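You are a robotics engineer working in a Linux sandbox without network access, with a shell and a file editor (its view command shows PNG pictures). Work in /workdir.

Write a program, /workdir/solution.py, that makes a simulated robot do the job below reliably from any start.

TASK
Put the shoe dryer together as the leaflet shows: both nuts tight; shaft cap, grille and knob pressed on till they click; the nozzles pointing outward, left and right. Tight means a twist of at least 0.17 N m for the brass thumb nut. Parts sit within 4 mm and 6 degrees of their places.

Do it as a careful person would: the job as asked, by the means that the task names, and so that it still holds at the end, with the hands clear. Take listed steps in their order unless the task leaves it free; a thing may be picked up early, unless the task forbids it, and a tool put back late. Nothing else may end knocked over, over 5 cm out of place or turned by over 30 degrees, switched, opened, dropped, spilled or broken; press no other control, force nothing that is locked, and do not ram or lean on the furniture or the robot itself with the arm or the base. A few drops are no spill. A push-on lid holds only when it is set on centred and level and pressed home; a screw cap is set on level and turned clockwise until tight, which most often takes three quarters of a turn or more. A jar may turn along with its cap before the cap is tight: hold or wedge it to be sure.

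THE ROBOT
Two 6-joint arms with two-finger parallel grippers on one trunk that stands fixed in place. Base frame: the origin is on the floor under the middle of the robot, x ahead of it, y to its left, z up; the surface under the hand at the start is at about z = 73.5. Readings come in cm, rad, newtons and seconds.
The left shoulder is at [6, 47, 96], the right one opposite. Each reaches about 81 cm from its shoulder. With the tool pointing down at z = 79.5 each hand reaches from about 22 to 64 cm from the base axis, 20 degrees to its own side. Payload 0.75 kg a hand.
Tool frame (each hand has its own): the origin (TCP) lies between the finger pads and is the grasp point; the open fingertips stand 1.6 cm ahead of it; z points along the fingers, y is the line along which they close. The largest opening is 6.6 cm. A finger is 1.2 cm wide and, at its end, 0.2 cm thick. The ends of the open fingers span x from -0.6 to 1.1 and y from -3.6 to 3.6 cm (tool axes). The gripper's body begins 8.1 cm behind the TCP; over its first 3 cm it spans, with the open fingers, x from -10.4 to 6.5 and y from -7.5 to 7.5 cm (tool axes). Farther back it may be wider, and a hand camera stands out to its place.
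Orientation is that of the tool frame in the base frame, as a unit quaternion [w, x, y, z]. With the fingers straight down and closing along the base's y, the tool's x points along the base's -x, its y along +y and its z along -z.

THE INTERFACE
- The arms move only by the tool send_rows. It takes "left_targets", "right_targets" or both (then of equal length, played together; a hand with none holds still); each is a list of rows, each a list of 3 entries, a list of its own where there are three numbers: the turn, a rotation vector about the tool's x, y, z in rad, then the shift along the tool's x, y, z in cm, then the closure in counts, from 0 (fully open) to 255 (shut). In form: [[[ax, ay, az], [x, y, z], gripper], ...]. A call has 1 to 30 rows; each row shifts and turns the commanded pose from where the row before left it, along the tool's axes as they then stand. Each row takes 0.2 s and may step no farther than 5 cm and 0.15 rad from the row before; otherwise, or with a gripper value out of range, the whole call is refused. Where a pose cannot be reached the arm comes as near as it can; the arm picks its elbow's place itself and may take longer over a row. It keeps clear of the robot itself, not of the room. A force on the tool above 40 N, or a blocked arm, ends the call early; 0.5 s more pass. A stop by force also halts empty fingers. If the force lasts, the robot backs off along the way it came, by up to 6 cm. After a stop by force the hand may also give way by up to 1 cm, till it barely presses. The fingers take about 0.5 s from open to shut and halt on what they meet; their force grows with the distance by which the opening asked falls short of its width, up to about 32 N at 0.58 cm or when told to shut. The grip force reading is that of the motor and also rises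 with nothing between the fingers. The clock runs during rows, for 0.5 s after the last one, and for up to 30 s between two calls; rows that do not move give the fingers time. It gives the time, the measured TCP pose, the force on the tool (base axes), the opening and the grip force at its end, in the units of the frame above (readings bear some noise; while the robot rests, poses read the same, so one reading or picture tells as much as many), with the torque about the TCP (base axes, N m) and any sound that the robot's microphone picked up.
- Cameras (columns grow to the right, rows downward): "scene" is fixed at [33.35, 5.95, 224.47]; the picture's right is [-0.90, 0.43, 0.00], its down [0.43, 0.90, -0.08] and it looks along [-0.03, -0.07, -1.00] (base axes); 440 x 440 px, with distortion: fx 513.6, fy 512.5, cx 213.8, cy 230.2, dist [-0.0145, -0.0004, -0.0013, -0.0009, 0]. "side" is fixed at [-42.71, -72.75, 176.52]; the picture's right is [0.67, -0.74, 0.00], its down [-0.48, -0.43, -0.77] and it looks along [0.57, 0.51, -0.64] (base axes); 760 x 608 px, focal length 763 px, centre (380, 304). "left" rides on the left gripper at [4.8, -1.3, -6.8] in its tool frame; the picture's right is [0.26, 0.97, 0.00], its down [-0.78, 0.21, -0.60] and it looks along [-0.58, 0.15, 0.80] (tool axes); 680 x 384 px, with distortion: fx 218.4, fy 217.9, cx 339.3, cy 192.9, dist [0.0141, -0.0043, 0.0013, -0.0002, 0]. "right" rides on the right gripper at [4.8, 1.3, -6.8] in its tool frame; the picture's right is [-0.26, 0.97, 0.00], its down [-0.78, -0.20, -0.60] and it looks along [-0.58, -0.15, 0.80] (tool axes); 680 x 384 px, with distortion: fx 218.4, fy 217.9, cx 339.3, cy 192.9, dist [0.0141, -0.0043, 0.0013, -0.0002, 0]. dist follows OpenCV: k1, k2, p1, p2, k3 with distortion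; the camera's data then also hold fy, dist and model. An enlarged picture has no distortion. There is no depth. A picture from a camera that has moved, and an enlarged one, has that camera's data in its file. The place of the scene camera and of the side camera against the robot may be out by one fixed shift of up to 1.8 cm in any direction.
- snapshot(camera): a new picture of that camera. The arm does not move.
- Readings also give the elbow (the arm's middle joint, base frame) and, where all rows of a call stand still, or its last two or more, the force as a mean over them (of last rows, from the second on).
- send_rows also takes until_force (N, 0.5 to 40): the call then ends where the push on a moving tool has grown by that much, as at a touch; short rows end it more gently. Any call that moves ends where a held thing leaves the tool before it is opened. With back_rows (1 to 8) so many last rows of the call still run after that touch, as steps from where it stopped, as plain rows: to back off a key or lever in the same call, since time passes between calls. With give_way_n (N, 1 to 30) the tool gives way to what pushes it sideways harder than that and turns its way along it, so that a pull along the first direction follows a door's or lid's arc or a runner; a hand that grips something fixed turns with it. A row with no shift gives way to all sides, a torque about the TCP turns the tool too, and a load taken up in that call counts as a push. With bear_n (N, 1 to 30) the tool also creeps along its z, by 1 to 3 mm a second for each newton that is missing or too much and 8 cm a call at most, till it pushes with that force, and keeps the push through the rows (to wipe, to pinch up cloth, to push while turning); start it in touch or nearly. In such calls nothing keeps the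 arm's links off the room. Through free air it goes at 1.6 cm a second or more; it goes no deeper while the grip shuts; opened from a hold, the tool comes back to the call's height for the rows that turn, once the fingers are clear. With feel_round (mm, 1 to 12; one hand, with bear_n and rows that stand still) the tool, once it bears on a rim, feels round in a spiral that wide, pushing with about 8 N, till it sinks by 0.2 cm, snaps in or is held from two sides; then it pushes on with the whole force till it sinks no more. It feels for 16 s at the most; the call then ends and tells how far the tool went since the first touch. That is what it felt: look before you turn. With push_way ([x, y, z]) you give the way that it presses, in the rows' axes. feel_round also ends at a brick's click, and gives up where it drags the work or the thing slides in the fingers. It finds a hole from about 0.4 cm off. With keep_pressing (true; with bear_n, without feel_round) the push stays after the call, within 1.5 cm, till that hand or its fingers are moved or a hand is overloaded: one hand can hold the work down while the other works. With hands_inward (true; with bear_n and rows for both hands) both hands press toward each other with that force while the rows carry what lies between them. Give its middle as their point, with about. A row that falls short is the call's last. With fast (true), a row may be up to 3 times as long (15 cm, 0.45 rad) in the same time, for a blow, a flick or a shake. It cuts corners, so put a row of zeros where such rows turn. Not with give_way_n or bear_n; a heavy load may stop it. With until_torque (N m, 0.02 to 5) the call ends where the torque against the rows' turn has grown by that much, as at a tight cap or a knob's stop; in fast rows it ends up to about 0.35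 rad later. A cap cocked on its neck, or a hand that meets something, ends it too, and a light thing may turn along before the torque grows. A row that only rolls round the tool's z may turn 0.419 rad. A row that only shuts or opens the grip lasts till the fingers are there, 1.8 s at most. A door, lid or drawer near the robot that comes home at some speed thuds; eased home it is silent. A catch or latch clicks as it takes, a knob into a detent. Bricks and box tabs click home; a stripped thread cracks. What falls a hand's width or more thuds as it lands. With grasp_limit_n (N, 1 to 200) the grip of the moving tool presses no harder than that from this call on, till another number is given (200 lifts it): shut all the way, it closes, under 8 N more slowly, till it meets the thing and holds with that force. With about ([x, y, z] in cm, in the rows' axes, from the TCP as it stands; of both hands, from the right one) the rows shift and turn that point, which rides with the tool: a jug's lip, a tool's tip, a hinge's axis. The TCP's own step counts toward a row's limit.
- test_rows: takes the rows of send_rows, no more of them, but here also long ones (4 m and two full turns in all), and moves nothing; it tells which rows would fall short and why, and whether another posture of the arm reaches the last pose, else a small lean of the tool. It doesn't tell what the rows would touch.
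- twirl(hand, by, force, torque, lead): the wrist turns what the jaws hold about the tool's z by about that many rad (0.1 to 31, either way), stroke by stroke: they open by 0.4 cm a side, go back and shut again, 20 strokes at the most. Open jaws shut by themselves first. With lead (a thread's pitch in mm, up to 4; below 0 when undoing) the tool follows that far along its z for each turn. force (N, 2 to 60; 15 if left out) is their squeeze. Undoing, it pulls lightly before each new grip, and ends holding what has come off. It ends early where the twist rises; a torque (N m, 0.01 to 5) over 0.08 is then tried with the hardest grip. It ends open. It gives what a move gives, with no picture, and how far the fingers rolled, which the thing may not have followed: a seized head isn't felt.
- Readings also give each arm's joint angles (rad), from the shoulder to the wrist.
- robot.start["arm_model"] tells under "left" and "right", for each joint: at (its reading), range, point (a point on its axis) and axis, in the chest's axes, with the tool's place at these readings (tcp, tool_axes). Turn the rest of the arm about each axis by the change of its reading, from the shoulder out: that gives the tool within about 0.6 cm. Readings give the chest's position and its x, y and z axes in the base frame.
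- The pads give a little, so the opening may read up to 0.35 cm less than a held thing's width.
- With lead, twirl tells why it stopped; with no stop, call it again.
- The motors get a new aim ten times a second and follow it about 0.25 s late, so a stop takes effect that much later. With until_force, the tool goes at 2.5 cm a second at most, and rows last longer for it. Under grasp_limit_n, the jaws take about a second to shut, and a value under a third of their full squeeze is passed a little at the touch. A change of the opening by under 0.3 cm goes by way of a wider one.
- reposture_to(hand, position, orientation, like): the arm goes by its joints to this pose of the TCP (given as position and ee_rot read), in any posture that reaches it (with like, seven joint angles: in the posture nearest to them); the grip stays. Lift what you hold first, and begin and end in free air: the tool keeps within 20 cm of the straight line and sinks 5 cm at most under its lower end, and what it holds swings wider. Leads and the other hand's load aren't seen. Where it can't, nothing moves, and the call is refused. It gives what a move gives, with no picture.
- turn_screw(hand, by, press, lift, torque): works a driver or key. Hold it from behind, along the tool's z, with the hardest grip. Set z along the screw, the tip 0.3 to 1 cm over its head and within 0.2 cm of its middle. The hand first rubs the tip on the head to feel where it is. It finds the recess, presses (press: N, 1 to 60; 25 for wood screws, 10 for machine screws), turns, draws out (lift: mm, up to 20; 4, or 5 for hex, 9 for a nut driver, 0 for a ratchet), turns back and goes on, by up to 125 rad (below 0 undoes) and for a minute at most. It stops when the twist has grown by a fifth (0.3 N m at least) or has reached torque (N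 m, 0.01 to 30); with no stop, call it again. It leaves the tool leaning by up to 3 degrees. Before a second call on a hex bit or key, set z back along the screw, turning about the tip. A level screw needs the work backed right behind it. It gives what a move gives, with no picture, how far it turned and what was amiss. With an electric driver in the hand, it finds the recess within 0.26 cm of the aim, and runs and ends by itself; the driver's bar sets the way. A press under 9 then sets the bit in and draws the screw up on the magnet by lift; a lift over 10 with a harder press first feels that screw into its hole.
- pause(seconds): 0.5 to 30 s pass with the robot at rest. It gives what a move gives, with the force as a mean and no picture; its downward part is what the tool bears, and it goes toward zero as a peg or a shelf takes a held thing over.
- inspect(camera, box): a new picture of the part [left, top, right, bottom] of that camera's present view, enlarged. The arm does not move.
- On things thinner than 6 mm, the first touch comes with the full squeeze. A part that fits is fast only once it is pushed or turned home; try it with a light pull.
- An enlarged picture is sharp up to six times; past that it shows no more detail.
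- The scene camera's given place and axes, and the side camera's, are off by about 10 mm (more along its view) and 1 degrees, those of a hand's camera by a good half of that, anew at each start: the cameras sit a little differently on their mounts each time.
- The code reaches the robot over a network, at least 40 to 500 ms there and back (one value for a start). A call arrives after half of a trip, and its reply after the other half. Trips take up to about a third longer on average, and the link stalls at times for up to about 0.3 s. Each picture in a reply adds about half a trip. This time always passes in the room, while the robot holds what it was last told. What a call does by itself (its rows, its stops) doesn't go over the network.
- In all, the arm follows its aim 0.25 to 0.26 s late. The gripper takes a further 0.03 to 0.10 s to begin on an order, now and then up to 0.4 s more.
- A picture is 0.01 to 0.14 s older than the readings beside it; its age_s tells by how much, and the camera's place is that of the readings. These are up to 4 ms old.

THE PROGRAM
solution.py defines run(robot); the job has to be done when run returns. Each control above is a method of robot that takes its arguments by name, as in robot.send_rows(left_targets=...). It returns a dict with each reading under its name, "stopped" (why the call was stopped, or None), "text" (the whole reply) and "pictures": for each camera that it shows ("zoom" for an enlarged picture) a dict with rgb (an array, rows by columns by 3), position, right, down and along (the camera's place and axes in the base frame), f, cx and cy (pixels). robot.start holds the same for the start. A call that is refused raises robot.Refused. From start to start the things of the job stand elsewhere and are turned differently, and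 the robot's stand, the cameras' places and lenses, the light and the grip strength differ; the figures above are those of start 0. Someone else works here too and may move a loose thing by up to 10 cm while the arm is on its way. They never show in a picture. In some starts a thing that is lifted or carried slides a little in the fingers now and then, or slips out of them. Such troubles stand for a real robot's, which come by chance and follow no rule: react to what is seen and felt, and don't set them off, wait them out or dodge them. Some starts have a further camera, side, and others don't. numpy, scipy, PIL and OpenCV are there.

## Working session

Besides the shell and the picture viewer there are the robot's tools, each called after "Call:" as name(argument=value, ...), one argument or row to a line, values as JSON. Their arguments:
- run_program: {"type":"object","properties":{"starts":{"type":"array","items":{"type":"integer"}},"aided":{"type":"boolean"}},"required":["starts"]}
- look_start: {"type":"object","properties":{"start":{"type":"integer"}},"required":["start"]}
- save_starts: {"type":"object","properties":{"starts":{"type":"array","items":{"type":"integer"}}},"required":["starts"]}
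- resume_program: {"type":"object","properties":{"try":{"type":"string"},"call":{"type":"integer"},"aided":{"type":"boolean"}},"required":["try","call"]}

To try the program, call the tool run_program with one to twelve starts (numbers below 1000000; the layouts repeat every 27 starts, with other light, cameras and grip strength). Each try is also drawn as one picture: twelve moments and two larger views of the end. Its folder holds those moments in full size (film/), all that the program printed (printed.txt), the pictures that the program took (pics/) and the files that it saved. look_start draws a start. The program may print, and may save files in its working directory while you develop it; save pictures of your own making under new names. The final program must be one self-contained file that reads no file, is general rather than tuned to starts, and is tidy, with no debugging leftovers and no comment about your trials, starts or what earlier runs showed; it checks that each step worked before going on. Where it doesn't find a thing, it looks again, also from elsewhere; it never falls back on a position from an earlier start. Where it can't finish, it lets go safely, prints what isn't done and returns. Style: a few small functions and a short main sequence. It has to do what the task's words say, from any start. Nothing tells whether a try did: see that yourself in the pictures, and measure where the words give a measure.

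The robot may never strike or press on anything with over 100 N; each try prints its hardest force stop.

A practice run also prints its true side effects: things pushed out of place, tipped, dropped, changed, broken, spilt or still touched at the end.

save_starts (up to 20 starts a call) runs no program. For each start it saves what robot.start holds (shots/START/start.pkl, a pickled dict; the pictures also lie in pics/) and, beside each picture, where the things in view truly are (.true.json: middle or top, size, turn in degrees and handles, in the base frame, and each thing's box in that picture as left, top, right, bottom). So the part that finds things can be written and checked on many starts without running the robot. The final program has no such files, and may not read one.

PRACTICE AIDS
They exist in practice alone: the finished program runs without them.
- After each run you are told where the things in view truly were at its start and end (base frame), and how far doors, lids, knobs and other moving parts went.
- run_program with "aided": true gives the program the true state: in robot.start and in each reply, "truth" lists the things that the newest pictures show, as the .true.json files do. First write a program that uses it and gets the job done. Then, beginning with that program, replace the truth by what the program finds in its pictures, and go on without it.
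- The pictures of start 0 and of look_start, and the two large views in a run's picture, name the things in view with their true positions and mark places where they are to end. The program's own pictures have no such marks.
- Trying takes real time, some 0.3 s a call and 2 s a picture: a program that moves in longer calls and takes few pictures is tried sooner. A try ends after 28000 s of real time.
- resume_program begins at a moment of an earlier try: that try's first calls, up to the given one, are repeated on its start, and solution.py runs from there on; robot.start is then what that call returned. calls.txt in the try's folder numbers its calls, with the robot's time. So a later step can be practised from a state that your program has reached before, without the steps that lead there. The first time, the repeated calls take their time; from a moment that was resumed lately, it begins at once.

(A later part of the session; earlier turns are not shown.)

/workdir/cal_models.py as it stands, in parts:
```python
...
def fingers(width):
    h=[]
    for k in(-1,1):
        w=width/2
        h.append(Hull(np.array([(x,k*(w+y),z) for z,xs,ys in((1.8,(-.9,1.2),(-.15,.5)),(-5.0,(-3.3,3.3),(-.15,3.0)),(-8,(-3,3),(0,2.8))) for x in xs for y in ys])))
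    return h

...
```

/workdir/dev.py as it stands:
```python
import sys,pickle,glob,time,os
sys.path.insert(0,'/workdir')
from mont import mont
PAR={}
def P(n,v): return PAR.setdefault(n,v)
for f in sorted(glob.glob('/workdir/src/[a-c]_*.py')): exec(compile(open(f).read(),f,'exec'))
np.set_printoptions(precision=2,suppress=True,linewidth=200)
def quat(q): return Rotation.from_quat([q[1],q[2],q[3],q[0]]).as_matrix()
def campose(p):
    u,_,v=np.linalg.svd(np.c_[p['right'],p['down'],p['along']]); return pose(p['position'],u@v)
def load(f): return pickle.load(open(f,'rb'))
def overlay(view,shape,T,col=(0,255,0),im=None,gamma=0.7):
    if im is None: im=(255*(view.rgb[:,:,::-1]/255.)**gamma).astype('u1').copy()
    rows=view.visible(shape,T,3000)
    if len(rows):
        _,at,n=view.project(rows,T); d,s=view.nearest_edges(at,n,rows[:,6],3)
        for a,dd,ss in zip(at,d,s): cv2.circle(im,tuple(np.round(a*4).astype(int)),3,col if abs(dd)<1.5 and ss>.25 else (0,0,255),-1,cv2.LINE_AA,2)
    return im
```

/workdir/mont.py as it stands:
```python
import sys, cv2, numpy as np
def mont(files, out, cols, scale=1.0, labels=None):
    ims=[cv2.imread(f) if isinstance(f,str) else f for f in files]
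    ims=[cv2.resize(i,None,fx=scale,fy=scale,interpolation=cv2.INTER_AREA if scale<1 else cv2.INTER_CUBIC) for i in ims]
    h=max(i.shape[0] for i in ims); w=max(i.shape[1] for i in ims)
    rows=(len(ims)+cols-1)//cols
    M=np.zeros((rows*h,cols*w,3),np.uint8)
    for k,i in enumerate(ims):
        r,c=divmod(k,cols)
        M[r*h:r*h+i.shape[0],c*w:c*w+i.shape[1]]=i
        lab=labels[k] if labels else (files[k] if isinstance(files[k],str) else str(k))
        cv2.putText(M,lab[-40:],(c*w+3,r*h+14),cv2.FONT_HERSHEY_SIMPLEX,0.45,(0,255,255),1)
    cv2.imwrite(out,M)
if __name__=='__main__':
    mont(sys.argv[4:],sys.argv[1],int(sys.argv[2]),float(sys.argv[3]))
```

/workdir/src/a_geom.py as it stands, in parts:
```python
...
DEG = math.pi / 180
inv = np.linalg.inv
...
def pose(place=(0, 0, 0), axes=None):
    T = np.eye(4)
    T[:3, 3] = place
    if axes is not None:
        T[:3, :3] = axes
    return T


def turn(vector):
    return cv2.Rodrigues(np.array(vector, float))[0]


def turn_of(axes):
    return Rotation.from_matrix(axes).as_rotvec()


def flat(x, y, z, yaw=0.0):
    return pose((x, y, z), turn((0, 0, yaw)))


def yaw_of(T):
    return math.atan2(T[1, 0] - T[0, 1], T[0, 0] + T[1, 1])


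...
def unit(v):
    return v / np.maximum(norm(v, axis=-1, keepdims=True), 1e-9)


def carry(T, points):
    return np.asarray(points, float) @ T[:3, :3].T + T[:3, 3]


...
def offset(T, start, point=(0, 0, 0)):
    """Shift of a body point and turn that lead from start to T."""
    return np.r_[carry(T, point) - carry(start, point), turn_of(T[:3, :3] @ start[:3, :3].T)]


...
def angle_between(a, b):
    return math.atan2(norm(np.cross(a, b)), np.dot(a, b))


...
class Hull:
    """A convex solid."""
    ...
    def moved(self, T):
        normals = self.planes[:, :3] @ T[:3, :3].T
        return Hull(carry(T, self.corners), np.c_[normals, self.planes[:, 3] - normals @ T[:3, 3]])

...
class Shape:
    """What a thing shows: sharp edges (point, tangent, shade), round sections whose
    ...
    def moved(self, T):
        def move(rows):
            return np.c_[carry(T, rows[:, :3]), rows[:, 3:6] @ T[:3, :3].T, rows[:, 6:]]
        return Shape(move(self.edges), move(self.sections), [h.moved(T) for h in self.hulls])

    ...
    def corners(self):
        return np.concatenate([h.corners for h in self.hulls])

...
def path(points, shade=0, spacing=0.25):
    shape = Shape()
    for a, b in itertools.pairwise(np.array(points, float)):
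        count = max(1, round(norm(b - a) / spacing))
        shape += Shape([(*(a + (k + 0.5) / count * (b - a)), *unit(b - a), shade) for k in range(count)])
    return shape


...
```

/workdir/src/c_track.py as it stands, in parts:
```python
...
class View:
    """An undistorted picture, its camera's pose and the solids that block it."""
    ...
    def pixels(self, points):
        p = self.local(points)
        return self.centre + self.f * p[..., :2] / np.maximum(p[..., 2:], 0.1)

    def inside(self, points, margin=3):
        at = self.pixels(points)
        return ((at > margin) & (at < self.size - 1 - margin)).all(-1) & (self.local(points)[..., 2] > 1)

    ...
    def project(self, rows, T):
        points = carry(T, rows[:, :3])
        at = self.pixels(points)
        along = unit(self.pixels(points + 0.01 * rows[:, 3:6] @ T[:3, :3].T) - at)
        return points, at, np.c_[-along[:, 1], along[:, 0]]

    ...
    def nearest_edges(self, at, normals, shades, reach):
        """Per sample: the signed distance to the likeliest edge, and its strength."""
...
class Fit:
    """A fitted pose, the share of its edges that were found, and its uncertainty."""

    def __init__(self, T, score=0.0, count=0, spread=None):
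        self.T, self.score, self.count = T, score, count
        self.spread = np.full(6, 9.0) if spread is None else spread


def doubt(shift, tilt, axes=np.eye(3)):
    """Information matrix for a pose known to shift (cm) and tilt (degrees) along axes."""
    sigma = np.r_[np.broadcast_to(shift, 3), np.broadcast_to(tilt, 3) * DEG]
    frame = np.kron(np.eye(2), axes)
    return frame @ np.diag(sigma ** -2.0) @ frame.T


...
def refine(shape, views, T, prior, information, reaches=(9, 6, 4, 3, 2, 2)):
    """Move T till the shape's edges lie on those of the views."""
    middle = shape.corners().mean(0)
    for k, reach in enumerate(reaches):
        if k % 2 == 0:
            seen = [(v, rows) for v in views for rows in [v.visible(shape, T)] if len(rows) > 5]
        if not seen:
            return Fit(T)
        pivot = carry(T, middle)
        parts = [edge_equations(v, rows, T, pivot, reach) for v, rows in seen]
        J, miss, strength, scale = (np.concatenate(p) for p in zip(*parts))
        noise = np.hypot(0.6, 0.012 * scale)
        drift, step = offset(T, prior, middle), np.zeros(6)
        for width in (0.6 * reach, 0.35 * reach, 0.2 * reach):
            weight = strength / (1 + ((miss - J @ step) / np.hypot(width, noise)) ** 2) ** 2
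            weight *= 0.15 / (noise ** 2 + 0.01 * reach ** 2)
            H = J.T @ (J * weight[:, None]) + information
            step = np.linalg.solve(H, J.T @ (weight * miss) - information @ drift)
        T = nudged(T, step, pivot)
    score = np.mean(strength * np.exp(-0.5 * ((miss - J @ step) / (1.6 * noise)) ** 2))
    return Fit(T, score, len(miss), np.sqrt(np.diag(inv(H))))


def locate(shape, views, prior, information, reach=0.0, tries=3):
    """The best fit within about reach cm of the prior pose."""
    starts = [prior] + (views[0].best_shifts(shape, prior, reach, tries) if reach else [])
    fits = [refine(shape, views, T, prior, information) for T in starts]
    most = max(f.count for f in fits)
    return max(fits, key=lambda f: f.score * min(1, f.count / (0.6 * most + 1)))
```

View /workdir/v/a.png

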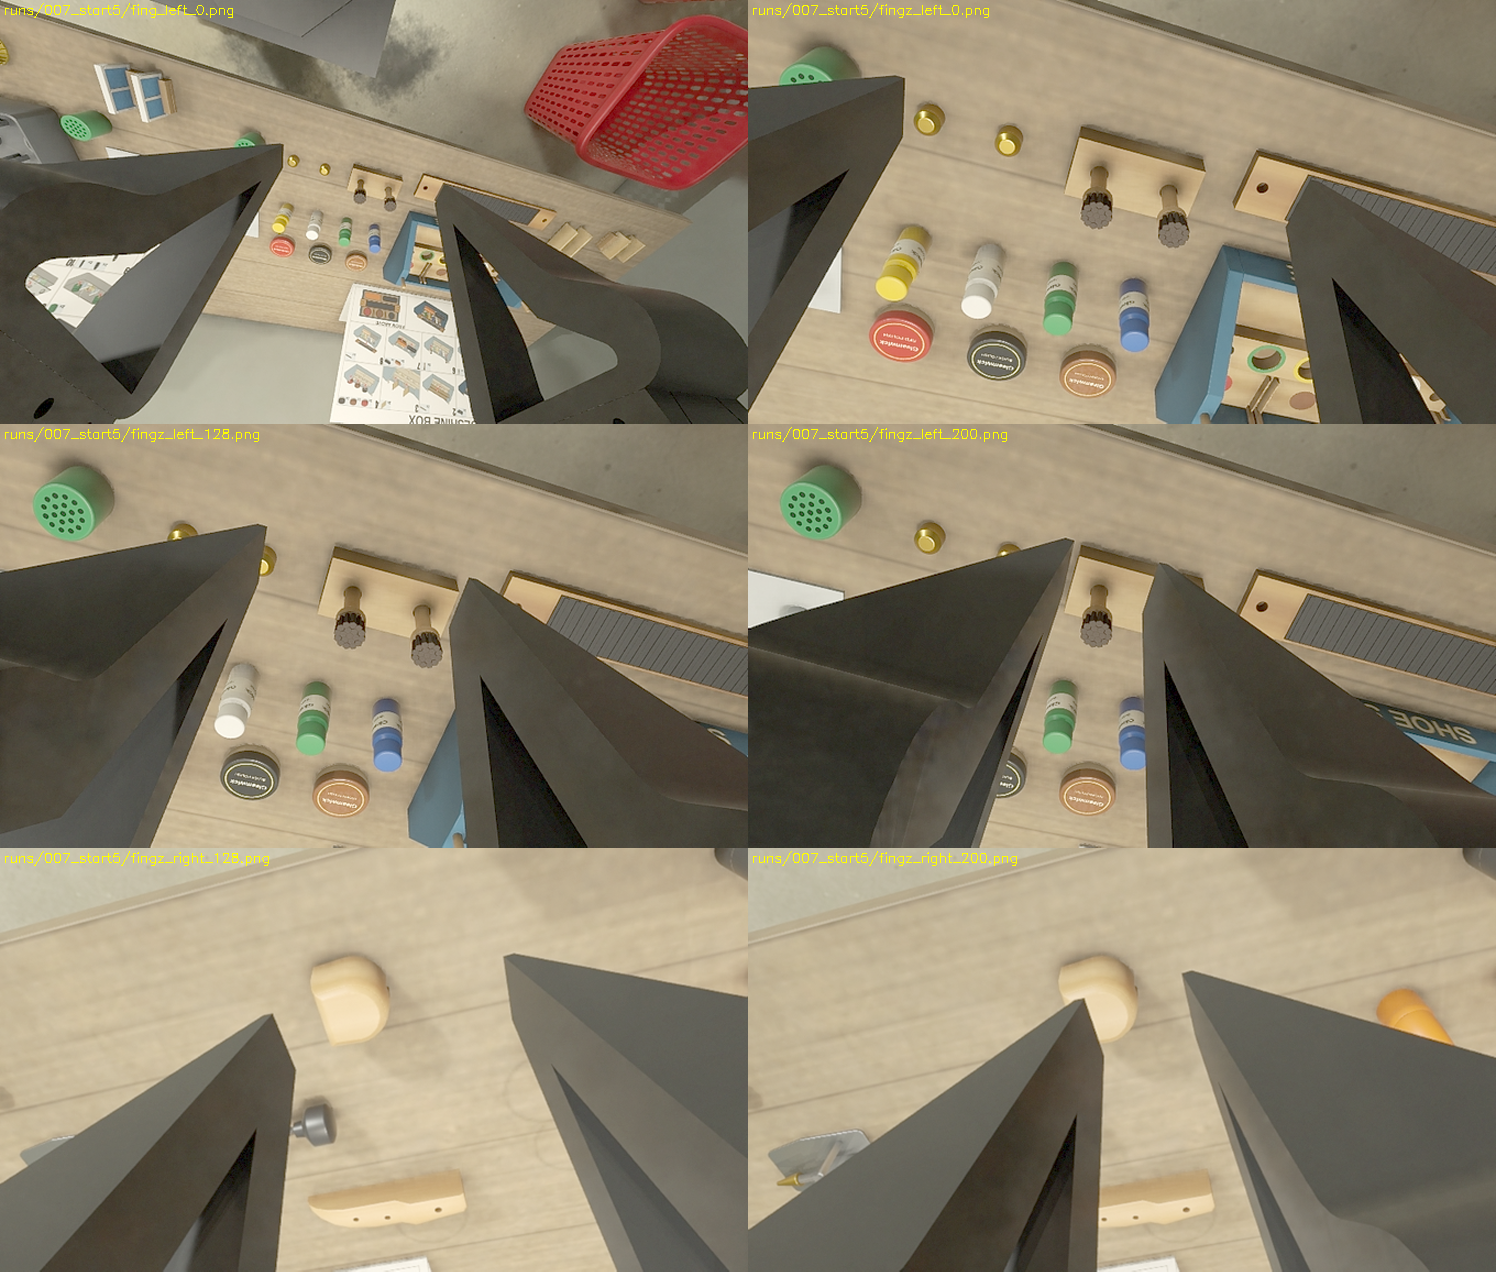

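```bash
cd /workdir && python3 - <<'EOF'
import re
s=open('src/c_track.py').read()
s=s.replace('''    """A fitted pose, the share of its edges that were found, and its uncertainty."""

    def __init__(self, T, score=0.0, count=0, spread=None):
        self.T, self.score, self.count = T, score, count
        self.spread = np.full(6, 9.0) if spread is None else spread
''','''    """A fitted pose, the share of its edges that were found, and its covariance about the middle."""

    def __init__(self, T, score=0.0, count=0, cover=np.eye(6) * 99, middle=(0, 0, 0)):
        self.T, self.score, self.count, self.cover, self.middle = T, score, count, cover, middle
        self.spread = np.sqrt(np.diag(cover))
''').replace("len(miss), np.sqrt(np.diag(inv(H))))","len(miss), inv(H), middle)")
open('src/c_track.py','w').write(s)
EOF
cat > src/d_chain.py <<'EOF'


# ---------------------------------------------------------------- kinematics and calibration

SIDES = ("left", "right")


def about_y(a):
    c, s = math.cos(a), math.sin(a)
    return np.array([[c, 0, s], [0, 1, 0], [-s, 0, c]])


def about_z(a):
    c, s = math.cos(a), math.sin(a)
    return np.array([[c, -s, 0], [s, c, 0], [0, 0, 1]])


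def camera_pose(picture):
    u, _, v = np.linalg.svd(np.c_[picture["right"], picture["down"], picture["along"]])
    return pose(picture["position"], u @ v)


def read_pose(reply, side):
    w, x, y, z = reply[side + "_ee_rot"]
    return pose(reply[side + "_position"], Rotation.from_quat([x, y, z, w]).as_matrix())


class Chain:
    """One arm's geometry, in the angles swing, shoulder, elbow, roll, pitch and spin."""

    def __init__(self, start, side):
        model = start["arm_model"][side]
        _, shoulder, _, elbow, _, wrist, _ = np.array(model["point"])
        self.shoulder = shoulder + start["chest position"]
        self.upper, self.lower, self.hand = norm(elbow - shoulder), norm(wrist - elbow), norm(model["tcp"] - wrist)
        self.bend = angle_between(UP, elbow - shoulder) - model["at"][1]

    def links(self, q):
        """Elbow, wrist and tool pose."""
        swing = about_z(q[0])
        elbow = self.shoulder + self.upper * (swing @ about_y(q[1] + self.bend))[:, 2]
        forearm = swing @ about_y(q[1] + q[2])
        wrist = elbow + self.lower * forearm[:, 2]
        axes = forearm @ about_z(q[3]) @ about_y(q[4]) @ about_z(q[5])
        return elbow, wrist, pose(wrist + self.hand * axes[:, 2], axes)

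    def tool(self, q):
        return self.links(q)[2]

    def stretch(self, T):
        return norm(T[:3, 3] - self.hand * T[:3, 2] - self.shoulder)

    def joints(self, T):
        x, y, z = T[:3, 3] - self.hand * T[:3, 2] - self.shoulder
        far = math.hypot(x, y, z)
        knee = math.acos(np.clip((far ** 2 - self.upper ** 2 - self.lower ** 2) / (2 * self.upper * self.lower), -1, 1))
        lift = math.atan2(self.lower * math.sin(knee), self.upper + self.lower * math.cos(knee))
        swing, upper = math.atan2(y, x), math.atan2(math.hypot(x, y), z) - lift
        M = (about_z(swing) @ about_y(upper + knee)).T @ T[:3, :3]
        return np.array([swing, upper - self.bend, knee + self.bend, math.atan2(M[1, 2], M[0, 2]),
                         math.acos(np.clip(M[2, 2], -1, 1)), math.atan2(M[2, 1], -M[2, 0])])


class Calibration:
    """A Kalman filter for the joints' errors, the cameras' mounts and the housing's place."""

    SLOTS = {"left": 0, "right": 15, "scene": 30, "side": 36, "housing": 42}

    def __init__(self, start):
        self.chains = {side: Chain(start, side) for side in SIDES}
        self.mounts = {name: camera_pose(picture) for name, picture in start["pictures"].items()}
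        for side in SIDES:
            self.mounts[side] = inv(read_pose(start, side)) @ self.mounts[side]
        arm = np.r_[[0.4] * 3, np.array([0.7] * 3 + [0.6, 0.5, 0.5, 3, 3, 3, 0.4, 0.4, 0.4]) * DEG]
        fixed = [1.2] * 3 + [1.2 * DEG] * 3
        self.state, self.cover = np.zeros(45), np.diag(np.r_[arm, arm, fixed, fixed, 9, 9, 1] ** 2)

    def errors(self, side, q, state=None):
        """How far the joints truly lie from their readings: zero errors and sag."""
        x = (self.state if state is None else state)[self.SLOTS[side] + 6:]
        pitch = q[1] + q[2]
        sag = (0, x[6] * math.sin(q[1] + 0.2), x[7] * math.sin(pitch), 0, x[8] * math.sin(pitch + q[4]), 0)
        return x[:6] + sag

    def mount(self, name, state=None):
        x = (self.state if state is None else state)[self.SLOTS[name]:]
        return self.mounts[name] @ pose(x[:3], turn(x[3:6]))

    def camera(self, name, q=None, state=None):
        if name not in SIDES:
            return self.mount(name, state)
        return self.chains[name].tool(q + self.errors(name, q, state)) @ self.mount(name, state)

    def housing(self, state=None):
        x, y, yaw = (self.state if state is None else state)[-3:]
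        return flat(x, y, TABLE, yaw)

    def doubt_housing(self, shift, yaw, T=None):
        if T is not None:
            self.state[-3:] = *T[:2, 3], yaw_of(T)
        self.cover[-3:, -3:] += np.diag([shift ** 2, shift ** 2, yaw ** 2])

    def update(self, miss, cover):
        """Take in a measurement whose miss(state) should be zero; tell how unlikely it was."""
        x = self.state.copy()
        for _ in range(2):
            here = miss(x)
            J = np.array([miss(x + d) - here for d in np.eye(len(x)) * 1e-5]).T / 1e-5
            news, spread = J @ (x - self.state) - here, J @ self.cover @ J.T + cover
            surprise = math.sqrt(news @ np.linalg.solve(spread, news))
            gain = self.cover @ J.T @ inv(spread + cover * max(0, surprise - 3.5) ** 2)
            x = self.state + gain @ news
        self.state, self.cover = x, self.cover - gain @ J @ self.cover
        return surprise

    def see_housing(self, name, q, view, fit):
        seen = inv(view.camera) @ fit.T
        return self.update(lambda x: offset(self.camera(name, q, x) @ seen, self.housing(x), fit.middle),
                           4 * fit.cover + inv(doubt(0.04, 0.12)))

    def see_fingers(self, side, view, fit):
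        seen = inv(view.camera) @ fit.T
        return self.update(lambda x: offset(self.mount(side, x) @ seen, np.eye(4), fit.middle),
                           4 * fit.cover + inv(doubt(0.02, 0.15)))
EOF
sed -i 's/\[a-c\]_/[a-d]_/' dev.py
cat > t7.py <<'EOF'
from calib import *
O=load('hfits.pkl'); S=SHAPES['housing']; res={}
for s in (2,5,7,9):
    d=load(f'shots/{s}/start.pkl'); fs=[f for f,o in O.items() if o['s']==s]; fs=[f for p in zip(fs[:22],fs[22:]) for f in p]
    C=Calibration(d); H=O[fs[0]]['H']; C.state[-3:]=*H[:2,3],yaw_of(H)
    print(s,'mount',C.mounts['left'][:3,3],C.mounts['right'][:3,3],[ (c.shoulder,c.upper,c.lower,c.hand,c.bend) for c in C.chains.values()] if s==2 else '')
    E=[]
    for k,f in enumerate(fs):
        p=load(f); r=p['r']; h=r['hand']; q=C.chains[h].joints(read_pose(r,h))
        cam=C.camera(h,q); tool=cam@inv(C.mount(h))
        v=View(p,cam,[x.moved(tool) for x in fingers(6.6)]); P0=C.housing()
        if k<4:
            F=locate(S,[v],P0,doubt(2,5),4.5,4); F=refine(S,[v],F.T,F.T,doubt(2,5),(6,4,3,3,2,2))
        else: F=refine(S,[v],P0,P0,doubt(2,5))
        su=C.see_housing(h,q,v,F); E.append(np.r_[offset(F.T,P0,(0,0,3))*[1,1,1,57,57,57],F.score,su])
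    E=np.array(E); print(E[:8]); print('rms later',np.sqrt((E[8:]**2).mean(0)),'max',abs(E[8:]).max(0),'minscore',E[:,6].min())
    for h in SIDES:
        k=C.SLOTS[h]; u=np.r_[[1]*3,[57.3]*12]; print(h,C.state[k:k+15]*u,'\n   sd',np.sqrt(np.diag(C.cover))[k:k+15]*u)
    print('H',offset(C.housing(),H)*[1,1,1,57,57,57]); res[s]=(C.state,C.cover,C.mounts)
pickle.dump(res,open('kcal.pkl','wb'))
EOF
export OMP_NUM_THREADS=1; time python3 t7.py
```

```text
2 mount [ 4.69 -1.25 -6.72] [ 4.71  1.21 -6.77] [(array([ 6., 47., 96.]), np.float64(30.5879240877834), np.float64(30.004138047942654), np.float64(19.97159482865602), 0.19598418342347335), (array([  6., -47.,  96.]), np.float64(30.58802543480046), np.float64(30.004982919508553), np.float64(19.97191528121427), 0.1959202041709902)]
[[-0.36  0.69  0.67  0.04 -0.3  -0.83  0.57  1.03]
 [ 0.66 -2.04  0.96 -1.36  0.3   2.05  0.62  2.23]
 [ 0.56  0.05  0.12  0.45 -0.21  0.12  0.56  1.88]
 [-1.07  0.04 -0.71  1.27  3.81  0.56  0.58  2.81]
 [-0.2  -0.13 -0.13 -0.43  0.22 -0.42  0.58  1.43]
 [ 0.05 -0.1   0.2  -0.13  0.59  0.01  0.58  1.92]
 [ 0.04  0.05 -0.11 -0.11  0.58 -0.23  0.56  1.38]
 [-0.07 -0.1   0.06 -1.    0.48 -0.24  0.66  2.14]]
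rms later [0.07 0.09 0.16 0.43 0.28 0.19 0.58 1.58] max [0.25 0.39 0.72 1.53 0.59 0.72 0.63 3.71] minscore 0.4934362061025979
left [-0.35  0.05  1.05 -0.49  0.46  0.32  0.48 -0.16  0.21  0.02  0.66 -0.77  0.22  0.17  0.11] 
   sd [0.07 0.06 0.07 0.11 0.4  0.53 0.09 0.21 0.29 0.06 0.11 0.67 0.13 0.28 0.14]
right [ 0.34 -0.14  0.87 -0.44  0.32  0.24  0.42  0.03  0.29 -0.04 -2.14  1.34  0.11  0.24  0.08] 
   sd [0.08 0.06 0.08 0.13 0.41 0.54 0.08 0.25 0.32 0.08 0.15 0.68 0.17 0.31 0.15]
H [-0.05  0.33  0.    0.    0.    0.42]
5 mount [ 4.78 -1.2  -6.71] [ 4.72  1.31 -6.77] 
[[ 0.09 -0.81  0.39 -0.84 -0.65 -0.78  0.61  0.36]
 [-0.08  0.08  0.61 -0.06  0.2  -0.4   0.59  0.98]
 [-0.51 -0.11  0.1  -0.34  0.23 -0.75  0.59  2.03]
 [ 0.28 -0.15  0.13 -0.34 -0.13  0.22  0.57  1.11]
 [-0.28 -0.26  0.36 -1.27  1.38 -0.49  0.19  1.51]
 [ 0.35  0.45 -0.12  0.12 -0.31  0.11  0.59  1.99]
 [ 0.07 -0.01 -0.19 -0.17  0.1  -0.16  0.59  1.47]
 [-0.13 -0.03 -0.11 -0.25 -0.16 -0.2   0.59  1.85]]
rms later [0.08 0.13 0.17 0.34 0.34 0.16 0.59 2.21] max [0.28 0.36 0.48 1.23 0.95 0.38 0.65 4.8 ] minscore 0.19050033232533825
left [ 0.33  0.01 -0.35 -0.5  -0.03 -0.32 -0.36  0.06  0.06  1.97  1.01 -2.04  0.09 -0.19  0.21] 
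   sd [0.08 0.06 0.08 0.12 0.41 0.54 0.08 0.24 0.31 0.07 0.14 0.67 0.14 0.31 0.14]
right [-0.36 -0.2   0.9  -0.09  0.07 -0.01  0.29  0.14 -0.27 -0.16  0.2  -0.77 -0.14  0.03  0.17] 
   sd [0.07 0.05 0.06 0.09 0.4  0.54 0.08 0.22 0.31 0.06 0.11 0.67 0.15 0.3  0.12]
H [-0.08  0.25  0.    0.    0.   -0.21]
7 mount [ 4.8  -1.34 -6.74] [ 4.82  1.27 -6.78] 
[[-0.16 -0.47  0.54 -0.56  1.41  1.24  0.58  0.95]
 [-0.93 -1.58 -0.42 -3.51 -0.22  1.71  0.57  1.74]
 [-0.41 -0.16  0.05 -0.49  0.2  -0.59  0.59  1.39]
 [ 0.36 -0.38 -0.06 -0.95  0.06  0.02  0.56  1.46]
 [ 0.3  -0.73 -0.71 -0.85 -1.63 -0.68  0.44  4.04]
 [ 0.03  0.07 -0.19 -0.07  0.23  0.07  0.57  1.32]
 [-0.   -0.09  0.01 -0.03  0.53 -0.1   0.6   1.06]
 [ 0.02  0.03 -0.09 -0.17 -0.26  0.14  0.54  1.1 ]]
rms later [0.12 0.09 0.23 0.55 0.53 0.28 0.58 1.82] max [0.59 0.34 1.05 2.54 1.89 1.31 0.64 3.52] minscore 0.43774405012733336
left [ 0.4  -0.2  -0.25 -0.59 -0.21 -0.29  0.01  0.02 -0.08  2.59  0.16 -0.16  0.01  0.17  0.  ] 
   sd [0.08 0.06 0.07 0.11 0.41 0.54 0.08 0.21 0.3  0.06 0.13 0.68 0.15 0.31 0.14]
right [ 0.06  0.43  0.51 -0.21  0.35  0.4  -0.09 -0.42  0.04  2.05 -2.61  1.92  0.16  0.06  0.2 ] 
   sd [0.08 0.06 0.08 0.12 0.41 0.54 0.08 0.23 0.32 0.08 0.13 0.68 0.16 0.31 0.14]
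H [0.55 0.69 0.   0.   0.   0.28]
9 mount [ 4.8  -1.21 -6.75] [ 4.74  1.31 -6.78] 
[[-0.12 -2.58  2.52 -6.14 -0.98 -1.55  0.65  2.13]
 [ 2.55 -0.75  0.65 -0.77 -0.64  3.67  0.65  1.94]
 [-0.28  0.1   0.01 -0.22  0.45 -0.27  0.61  1.16]
 [ 0.3  -0.66 -0.16 -0.5  -0.35  0.14  0.62  1.98]
 [ 0.17 -0.2  -0.2  -1.97 -3.48 -0.33  0.55  2.97]
 [-0.07  0.31  0.02  0.91 -0.84  0.18  0.66  1.41]
 [ 0.24  0.03 -0.16 -0.68 -0.   -0.36  0.67  2.63]
 [ 0.06 -0.17  0.24 -0.29 -0.66 -0.16  0.61  2.88]]
rms later [0.07 0.04 0.09 0.25 0.73 0.13 0.62 1.72] max [0.23 0.12 0.23 0.55 3.23 0.34 0.69 3.91] minscore 0.5522873203591406
left [ 0.28  0.22 -0.14  0.47  1.01  0.25 -0.84  0.91 -0.04  5.44  3.47 -5.08 -0.13 -0.31 -0.08] 
   sd [0.08 0.06 0.07 0.1  0.41 0.54 0.07 0.25 0.32 0.07 0.14 0.67 0.15 0.32 0.14]
right [-0.32 -0.51 -0.13  0.5  -0.02 -0.11  0.52 -0.01 -0.01  0.86 -0.72 -0.26  0.09 -0.01  0.21] 
   sd [0.08 0.06 0.06 0.1  0.4  0.54 0.09 0.2  0.3  0.06 0.11 0.67 0.13 0.3  0.13]
H [-0.24  0.68  0.    0.    0.    0.41]
real	0m28.692s
user	0m27.310s
sys	0m1.232s
```

```bash
cd /workdir && cat > t8.py <<'EOF'
from calib import *
O=load('hfits.pkl'); S=SHAPES['housing']; K=load('kcal.pkl'); out=[]
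for s in (2,5,7,9):
    d=load(f'shots/{s}/start.pkl'); C=Calibration(d); C.state,C.cover,_=K[s]
    for f in [f for f,o in O.items() if o['s']==s]:
        p=load(f); r=p['r']; h=r['hand']; q=C.chains[h].joints(read_pose(r,h))
        cam=C.camera(h,q); tool=cam@inv(C.mount(h))
        v=View(p,cam,[x.moved(tool) for x in fingers(6.6)]); P0=C.housing()
        F=refine(S,[v],P0,P0,doubt(2,5),(4,3,2,2,2,2)); F0=refine(S,[v],P0,P0,doubt(.2,.3),(4,3,2,2,2,2))
        e=offset(F.T,P0,(0,0,3))*[1,1,1,57,57,57]
        out.append((norm(e[3:]),f,e,F.spread*[1,1,1,57,57,57],F.score,F0.score,F.count,overlay(v,S,F.T),C.chains[h].joints(pose(*r['cmd']))-q))
out.sort(key=lambda o:-o[0])
for o in out[:10]: print(o[1][9:],o[2],o[3],'%.2f %.2f %d'%o[4:7],o[8]/DEG)
print('median',np.median([abs(o[2]) for o in out],0),np.median([o[3] for o in out],0))
mont([o[7] for o in out[:4]],'v/a.png',2,1.15)
EOF
rm -f v/a.png; export OMP_NUM_THREADS=1; time python3 t8.py
```

```text
start2/h_right_01.pkl [ 0.17  0.03 -0.26  1.31  2.25  1.11] [0.06 0.05 0.16 0.45 1.46 0.37] 0.58 0.51 272 [ 0.11  0.31  0.05  0.21 -0.27  0.11]
start7/h_left_09.pkl [ 0.58 -0.32 -1.01 -2.35  0.49 -1.38] [0.13 0.06 0.17 0.65 0.61 0.49] 0.60 0.53 317 [-0.06  0.56  0.23  0.01 -0.17 -0.32]
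start5/h_left_09.pkl [-0.03 -0.12  0.08  0.85  1.48  1.41] [0.06 0.05 0.13 0.45 0.99 0.42] 0.57 0.56 292 [-0.19  0.56  0.46  0.51 -0.32 -0.4 ]
start9/h_left_04.pkl [ 0.01 -0.04  0.04 -0.01  1.92  0.05] [0.04 0.02 0.05 0.26 0.6  0.24] 0.66 0.64 529 [-0.06 -1.46 -0.54  0.14  0.18  0.3 ]
start7/h_left_15.pkl [ 0.19  0.05 -0.09 -0.11  1.89  0.21] [0.05 0.03 0.07 0.36 0.84 0.26] 0.62 0.61 537 [-0.   -2.13  0.45 -0.25 -0.49  0.01]
start9/h_right_17.pkl [ 0.07 -0.01 -0.04  0.07  1.87  0.09] [0.04 0.02 0.05 0.28 0.56 0.19] 0.67 0.66 737 [-0.12  0.02  0.51  0.19 -0.57  0.  ]
start7/h_left_13.pkl [ 0.06 -0.03  0.04 -0.13  1.65  0.01] [0.04 0.02 0.06 0.27 0.69 0.24] 0.63 0.62 525 [-0.02 -1.25 -0.53 -0.41  0.26  0.06]
start2/h_right_17.pkl [ 0.24  0.12 -0.47  1.45  0.25  0.56] [0.06 0.04 0.09 0.42 0.62 0.31] 0.58 0.55 436 [ 0.05 -0.07  0.4  -0.04 -0.32  0.25]
start7/h_right_19.pkl [ 0.   -0.02  0.   -0.34  1.44  0.43] [0.04 0.03 0.06 0.31 0.46 0.24] 0.61 0.62 504 [ 0.23  0.06 -0.48  0.03  0.38 -0.03]
start5/h_right_13.pkl [ 0.14  0.19 -0.48  1.22 -0.48  0.3 ] [0.08 0.04 0.15 0.56 0.57 0.42] 0.59 0.57 410 [-0.12 -1.01  1.08  0.71 -0.76 -0.69]
median [0.02 0.03 0.05 0.17 0.21 0.08] [0.02 0.02 0.05 0.24 0.32 0.14]
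real	0m34.233s
user	0m32.744s
sys	0m1.301s
```

View /workdir/v/a.png

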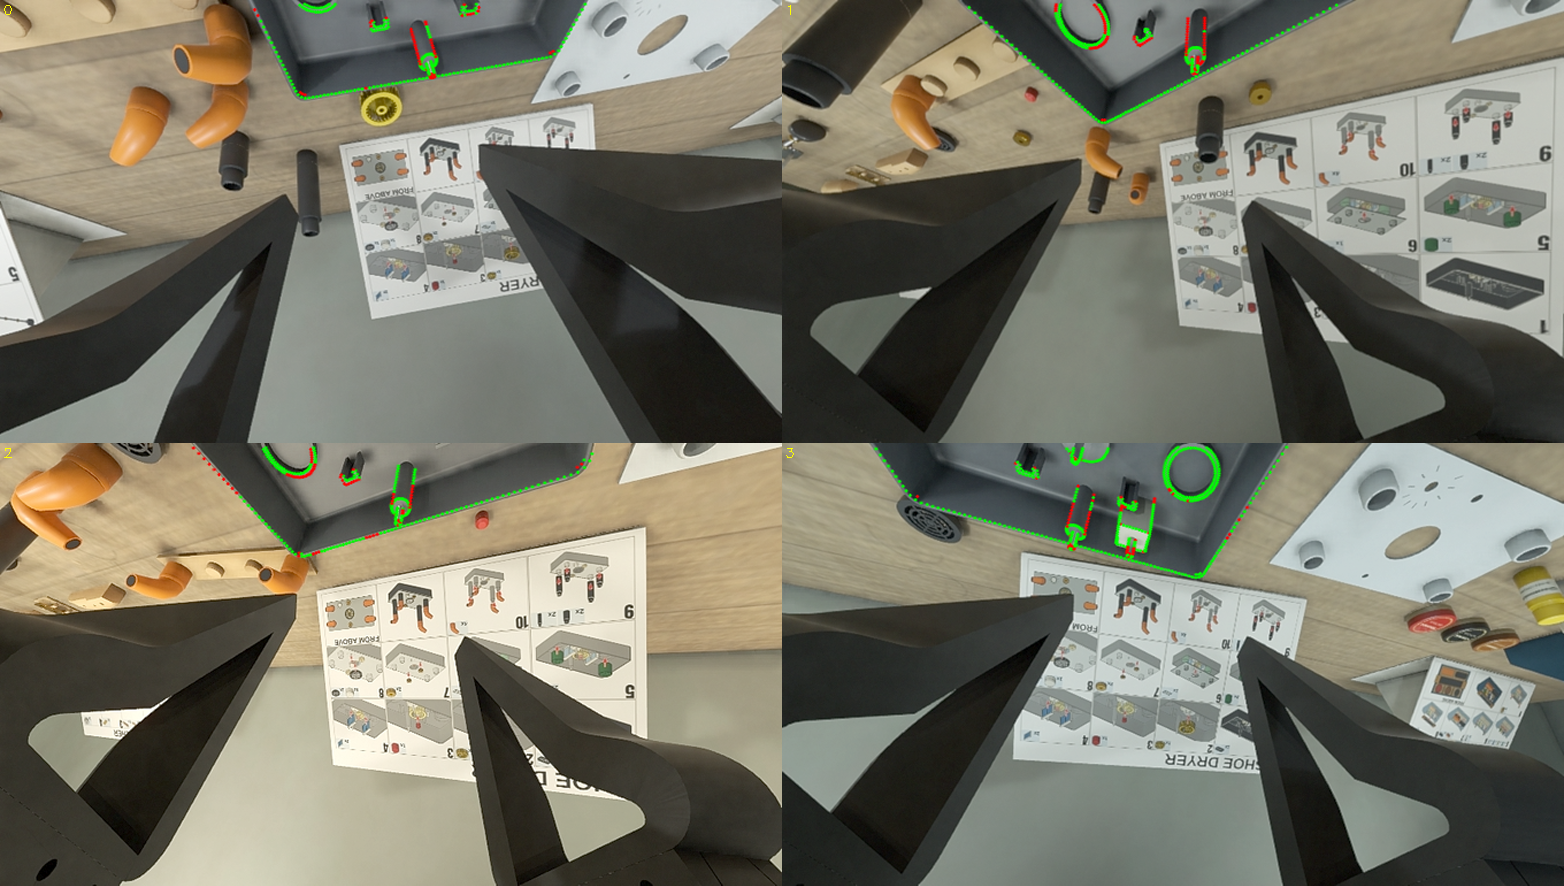

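```bash
cd /workdir && cat > t9.py <<'EOF'
from calib import *
from scipy.optimize import least_squares
K=load('kcal.pkl')
def fmodel(w,p):
    xa,ya,xb,yb,xd,xe,ye,dl=p[:8]; rows=[]
    s=Shape()
    for k in(-1,1):
        y=w/2+dl
        pts=[(xa,k*(y+ya),-1.5),(xb,k*(y+yb),1.6),(xb,k*y,1.6),(xd,k*y,1.6),(xe,k*(y+ye),-4)]
        for a,b,n in zip(pts,pts[1:],(24,3,10,24)):
            a,b=np.array(a),np.array(b); sg=-k*SG
            s+=Shape([(*(a+(i+.7)/(n+.4)*(b-a)),*unit(b-a),sg) for i in range(n)])
    return s
SG=int(sys.argv[1]) if len(sys.argv)>1 else 1
p=np.array([1.6,1.1,0.55,0.2,-0.55,-2.6,0,0.])
obs=[]
for s in(2,5,7,9):
    d=load(f'shots/{s}/start.pkl'); C=Calibration(d); C.state,C.cover,_=K[s]
    for h in SIDES:
        k=C.SLOTS[h]; vs=[]
        for g in(0,128,200):
            for z in('','z'):
                P_=load(f'runs/007_start{s}/fing{z}_{h}_{g}.pkl'); c0=campose(load(f'runs/007_start{s}/fing_{h}_{g}.pkl'))
                vs.append((View(P_,inv(c0)@campose(P_)),P_['r'][h+'_grip_width']))
        obs.append(dict(vs=vs,M0=C.mounts[h],x0=C.state[k:k+6].copy(),x=C.state[k:k+6].copy(),L=np.linalg.cholesky(inv(C.cover[k:k+6,k:k+6]*2)).T,n=(s,h)))
Tof=lambda o,x:inv(o['M0']@pose(x[:3],turn(x[3:])))
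for reach in(30,24,18,12,9,6,4,3,2,2):
    data=[]
    for o in obs:
        dd=[]
        for v,w in o['vs']:
            if reach>9 and v.f>300: dd.append(None); continue
            rows=fmodel(w,p).edges; pts,at,n=v.project(rows,Tof(o,o['x'])); ok=v.inside(pts,5)
            m,st=v.nearest_edges(at,n,rows[:,6],reach); dd.append((at+m[:,None]*n,n,st*ok))
        data.append(dd)
    def res(z):
        r=[]; cache={}
        for i,(o,dd) in enumerate(zip(obs,data)):
            x=z[8+6*i:14+6*i]; T=Tof(o,x); r.append(o['L']@(x-o['x0']))
            for (v,w),e in zip(o['vs'],dd):
                if e is None: continue
                key=tuple(z[:8])
                if key not in MC: MC[key]=fmodel(0,z[:8]).edges[:,:3]
                P3=MC[key].copy(); n2=len(P3)//2; P3[:n2,1]-=w/2; P3[n2:,1]+=w/2
                q=((v.pixels(carry(T,P3))-e[0])*e[1]).sum(1); sc=0.25*reach+.3
                r.append(e[2]*0.3*np.sign(q)*np.sqrt(np.log1p((q/sc)**2))*sc/(0.5+v.f/800))
        return np.concatenate(r)
    MC={}
    z=np.r_[p,np.concatenate([o['x'] for o in obs])]
    z=least_squares(res,z,max_nfev=4,x_scale=np.r_[[1]*8,([1]*3+[.05]*3)*8]).x; p=z[:8]
    for i,o in enumerate(obs): o['x']=z[8+6*i:14+6*i]
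    print(reach,p,np.sqrt((res(z)**2).mean()))
ims=[]
for o in obs:
    print(o['n'],o['x0']*[1,1,1,57,57,57],(o['x']-o['x0'])*[1,1,1,57,57,57],[w for v,w in o['vs']][::2])
for o,j in((obs[0],0),(obs[2],3),(obs[5],1),(obs[7],5)):
    v,w=o['vs'][j]; ims.append(overlay(v,fmodel(w,p),Tof(o,o['x'])))
mont(ims,'v/a.png',2,1.1); np.set_printoptions(precision=3); print(p)
pickle.dump({o['n']:o['x'] for o in obs},open('mounts.pkl','wb'))
EOF
rm -f v/a.png; export OMP_NUM_THREADS=1; time python3 t9.py 1
```

```text
30 [ 1.54  1.43  0.88  0.1  -0.03 -2.18  0.57  0.03] 0.8496283542751808
24 [ 1.51  1.53  0.89  0.12 -0.1  -2.16  0.59  0.  ] 0.3908452272096034
18 [ 1.5   1.54  0.9   0.11 -0.1  -2.15  0.58  0.  ] 0.3227406717265043
12 [ 1.5   1.55  0.9   0.11 -0.1  -2.13  0.57  0.  ] 0.24306826339117246
9 [ 1.49  1.57  0.89  0.15 -0.12 -2.11  0.57 -0.  ] 0.18615572274249897
6 [ 1.49  1.57  0.89  0.15 -0.12 -2.1   0.57 -0.  ] 0.16077065985172692
4 [ 1.49  1.57  0.89  0.15 -0.12 -2.1   0.56 -0.  ] 0.14345729680139327
3 [ 1.49  1.57  0.89  0.15 -0.12 -2.1   0.56 -0.  ] 0.1361039362120179
2 [ 1.49  1.58  0.89  0.15 -0.12 -2.09  0.56 -0.  ] 0.12445493050585266
2 [ 1.49  1.58  0.89  0.15 -0.12 -2.09  0.56 -0.  ] 0.12429744943611824
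(2, 'left') [-0.35  0.05  1.05 -0.49  0.46  0.32] [-0.06  0.04  0.02  0.09  0.19 -0.1 ] [6.6, 3.3, 1.41]
(2, 'right') [ 0.34 -0.14  0.87 -0.44  0.32  0.24] [-0.14  0.04 -0.05 -0.02  0.06  0.25] [6.61, 3.3, 1.42]
(5, 'left') [ 0.33  0.01 -0.35 -0.5  -0.03 -0.32] [-0.02  0.16 -0.12  0.06  0.11 -0.12] [6.58, 3.31, 1.39]
(5, 'right') [-0.36 -0.2   0.9  -0.09  0.07 -0.01] [-0.    0.   -0.1  -0.11 -0.02  0.04] [6.61, 3.29, 1.42]
(7, 'left') [ 0.4  -0.2  -0.25 -0.58 -0.21 -0.29] [-0.06  0.05 -0.06 -0.02  0.07  0.09] [6.6, 3.33, 1.38]
(7, 'right') [ 0.06  0.43  0.51 -0.21  0.35  0.39] [ 0.1  -0.09 -0.07 -0.21  0.02 -0.37] [6.59, 3.29, 1.41]
(9, 'left') [ 0.28  0.22 -0.14  0.47  1.    0.25] [-0.04  0.02 -0.02 -0.   -0.15  0.35] [6.61, 3.29, 1.39]
(9, 'right') [-0.32 -0.51 -0.13  0.5  -0.02 -0.11] [-0.09  0.06 -0.12 -0.08  0.12  0.12] [6.61, 3.3, 1.39]
[ 1.492  1.576  0.889  0.153 -0.116 -2.094  0.562 -0.004]
real	0m21.392s
user	0m18.757s
sys	0m2.515s
```

View /workdir/v/a.png

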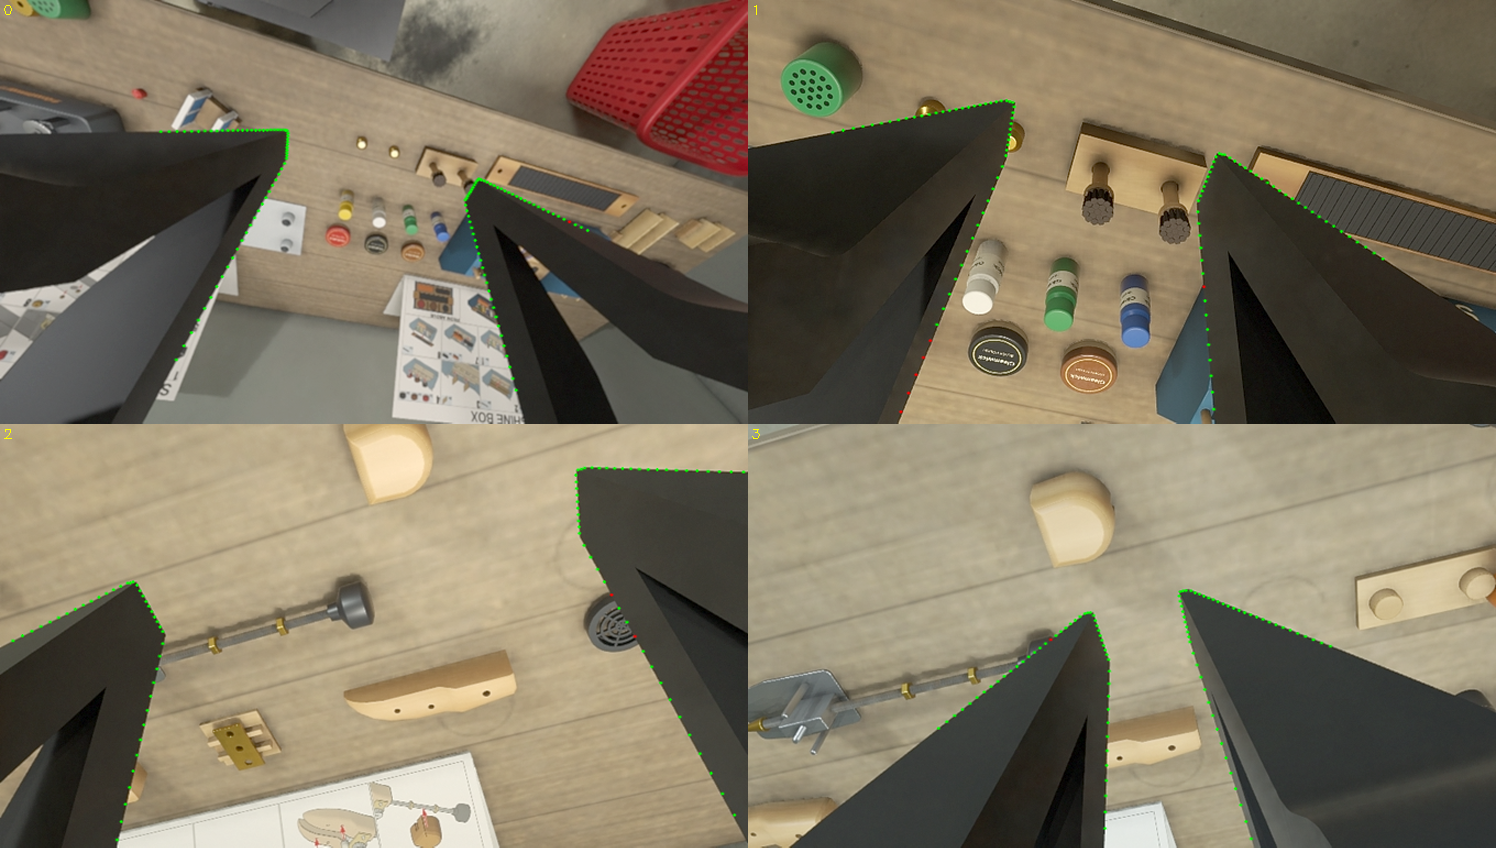

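```bash
cd /workdir && cat >> src/b_models.py <<'EOF'


def finger_edges(width):
    """The fingers' outline as the hand camera sees it, in the tool frame."""
    shape = Shape()
    for k in (-1, 1):
        corners = [(1.49, 1.58, -1.5), (0.89, 0.15, 1.6), (0.89, 0, 1.6), (-0.12, 0, 1.6), (-2.09, 0.56, -4)]
        shape += path([(x, k * (width / 2 + y), z) for x, y, z in corners], -k, 0.12)
    return shape


def finger_hulls(width, margin=0.0):
    sections = [(1.6, -0.15, 0.9, 0, 0.2), (-1.5, -1.25, 1.5, 0.1, 1.6), (-5.5, -2.9, 3.1, 0.2, 3.1), (-8.1, -3, 3, 0, 3)]
    return [Hull(np.array([(x, k * (width / 2 + y), z + margin) for z, x0, x1, y0, y1 in sections
                           for x in (x0 - margin, x1 + margin) for y in (y0 - margin, y1 + margin)])) for k in (-1, 1)]
EOF
python3 - <<'EOF'
s=open('/workdir/src/a_geom.py').read()
s=s.replace("return np.concatenate([h.corners for h in self.hulls])","return np.concatenate([h.corners for h in self.hulls] or [self.edges[:, :3]])")
open('/workdir/src/a_geom.py','w').write(s)
EOF
cat > build.py <<'EOF'
"""build.py [--final] [--upto LETTER] [extra files]: concatenate src/*.py (+extras) into solution.py"""
import sys,glob,re
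a=sys.argv[1:]; final='--final' in a; a=[x for x in a if x!='--final']; upto='z'
if '--upto' in a: i=a.index('--upto'); upto=a[i+1]; del a[i:i+2]
t=''.join(open(f).read() for f in [f for f in sorted(glob.glob('/workdir/src/*.py')) if f.split('/')[-1][0]<=upto]+a)
if final: t=''.join(l for l in t.splitlines(True) if not l.rstrip().endswith('#dbg')); t=re.sub(r'\n{4,}','\n\n\n',t).rstrip()+'\n'
compile(t,'solution.py','exec'); open('/workdir/solution.py','w').write(t); print(len(t.splitlines()),'lines')
EOF
mkdir -p exp && cat > exp/e1.py <<'EOF'
import pickle
np.set_printoptions(precision=2,suppress=True,linewidth=200)
def run(robot):
    log=[]
    for side in SIDES:
        C=Chain(robot.start,side); sg=1 if side=='left' else -1
        cmd=read_pose(robot.start,side)
        def go(qs,tag,**kw):
            nonlocal cmd
            rows=[]
            for q in qs:
                T=C.tool(q); D=inv(cmd)@T; rows.append([turn_of(D[:3,:3]).tolist(),D[:3,3].tolist(),0]); cmd=T
            r=robot.send_rows(**{side+'_targets':rows},**kw)
            q=C.joints(read_pose(r,side)); log.append((side,tag,np.array(qs[-1]),q,r[side+'_contact_force'],r['clock'])); return r
        for place in ((35,15,92),(45,8,88)):
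            T=pose((place[0],sg*place[1],place[2]),about_y(math.pi)); q0=C.joints(T); a=C.joints(cmd)
            go([a+(q0-a)*k/10 for k in range(1,11)],'base')
            cur=q0; sgn=np.array([1,-1,1,1,1,1])*DEG
            for s in (4,-4,4,0,0,0,-.3,-.3,-.3,-.3,-.3,-.3,-.3,-.3,-.3,-.3,-.3,-.3,-.1,-.1,-.1,-.1,0,0,.5,.5,.5,.5,.5,.5,.5,.5,-4,4):
                n=3 if abs(s)>1 else 1
                go([cur+sgn*s*k/n for k in range(1,n+1)],s); cur=cur+sgn*s
            r=robot.pause(seconds=5); log.append((side,'pause',cur,C.joints(read_pose(r,side)),r[side+'_contact_force'],r['clock']))
        a=C.joints(cmd); q0=C.joints(pose((25,sg*55,105),about_y(math.pi))); go([a+(q0-a)*k/20 for k in range(1,21)],'park')
    pickle.dump(log,open('log.pkl','wb'))
EOF
python3 build.py exp/e1.py
```

```text
643 lines
```

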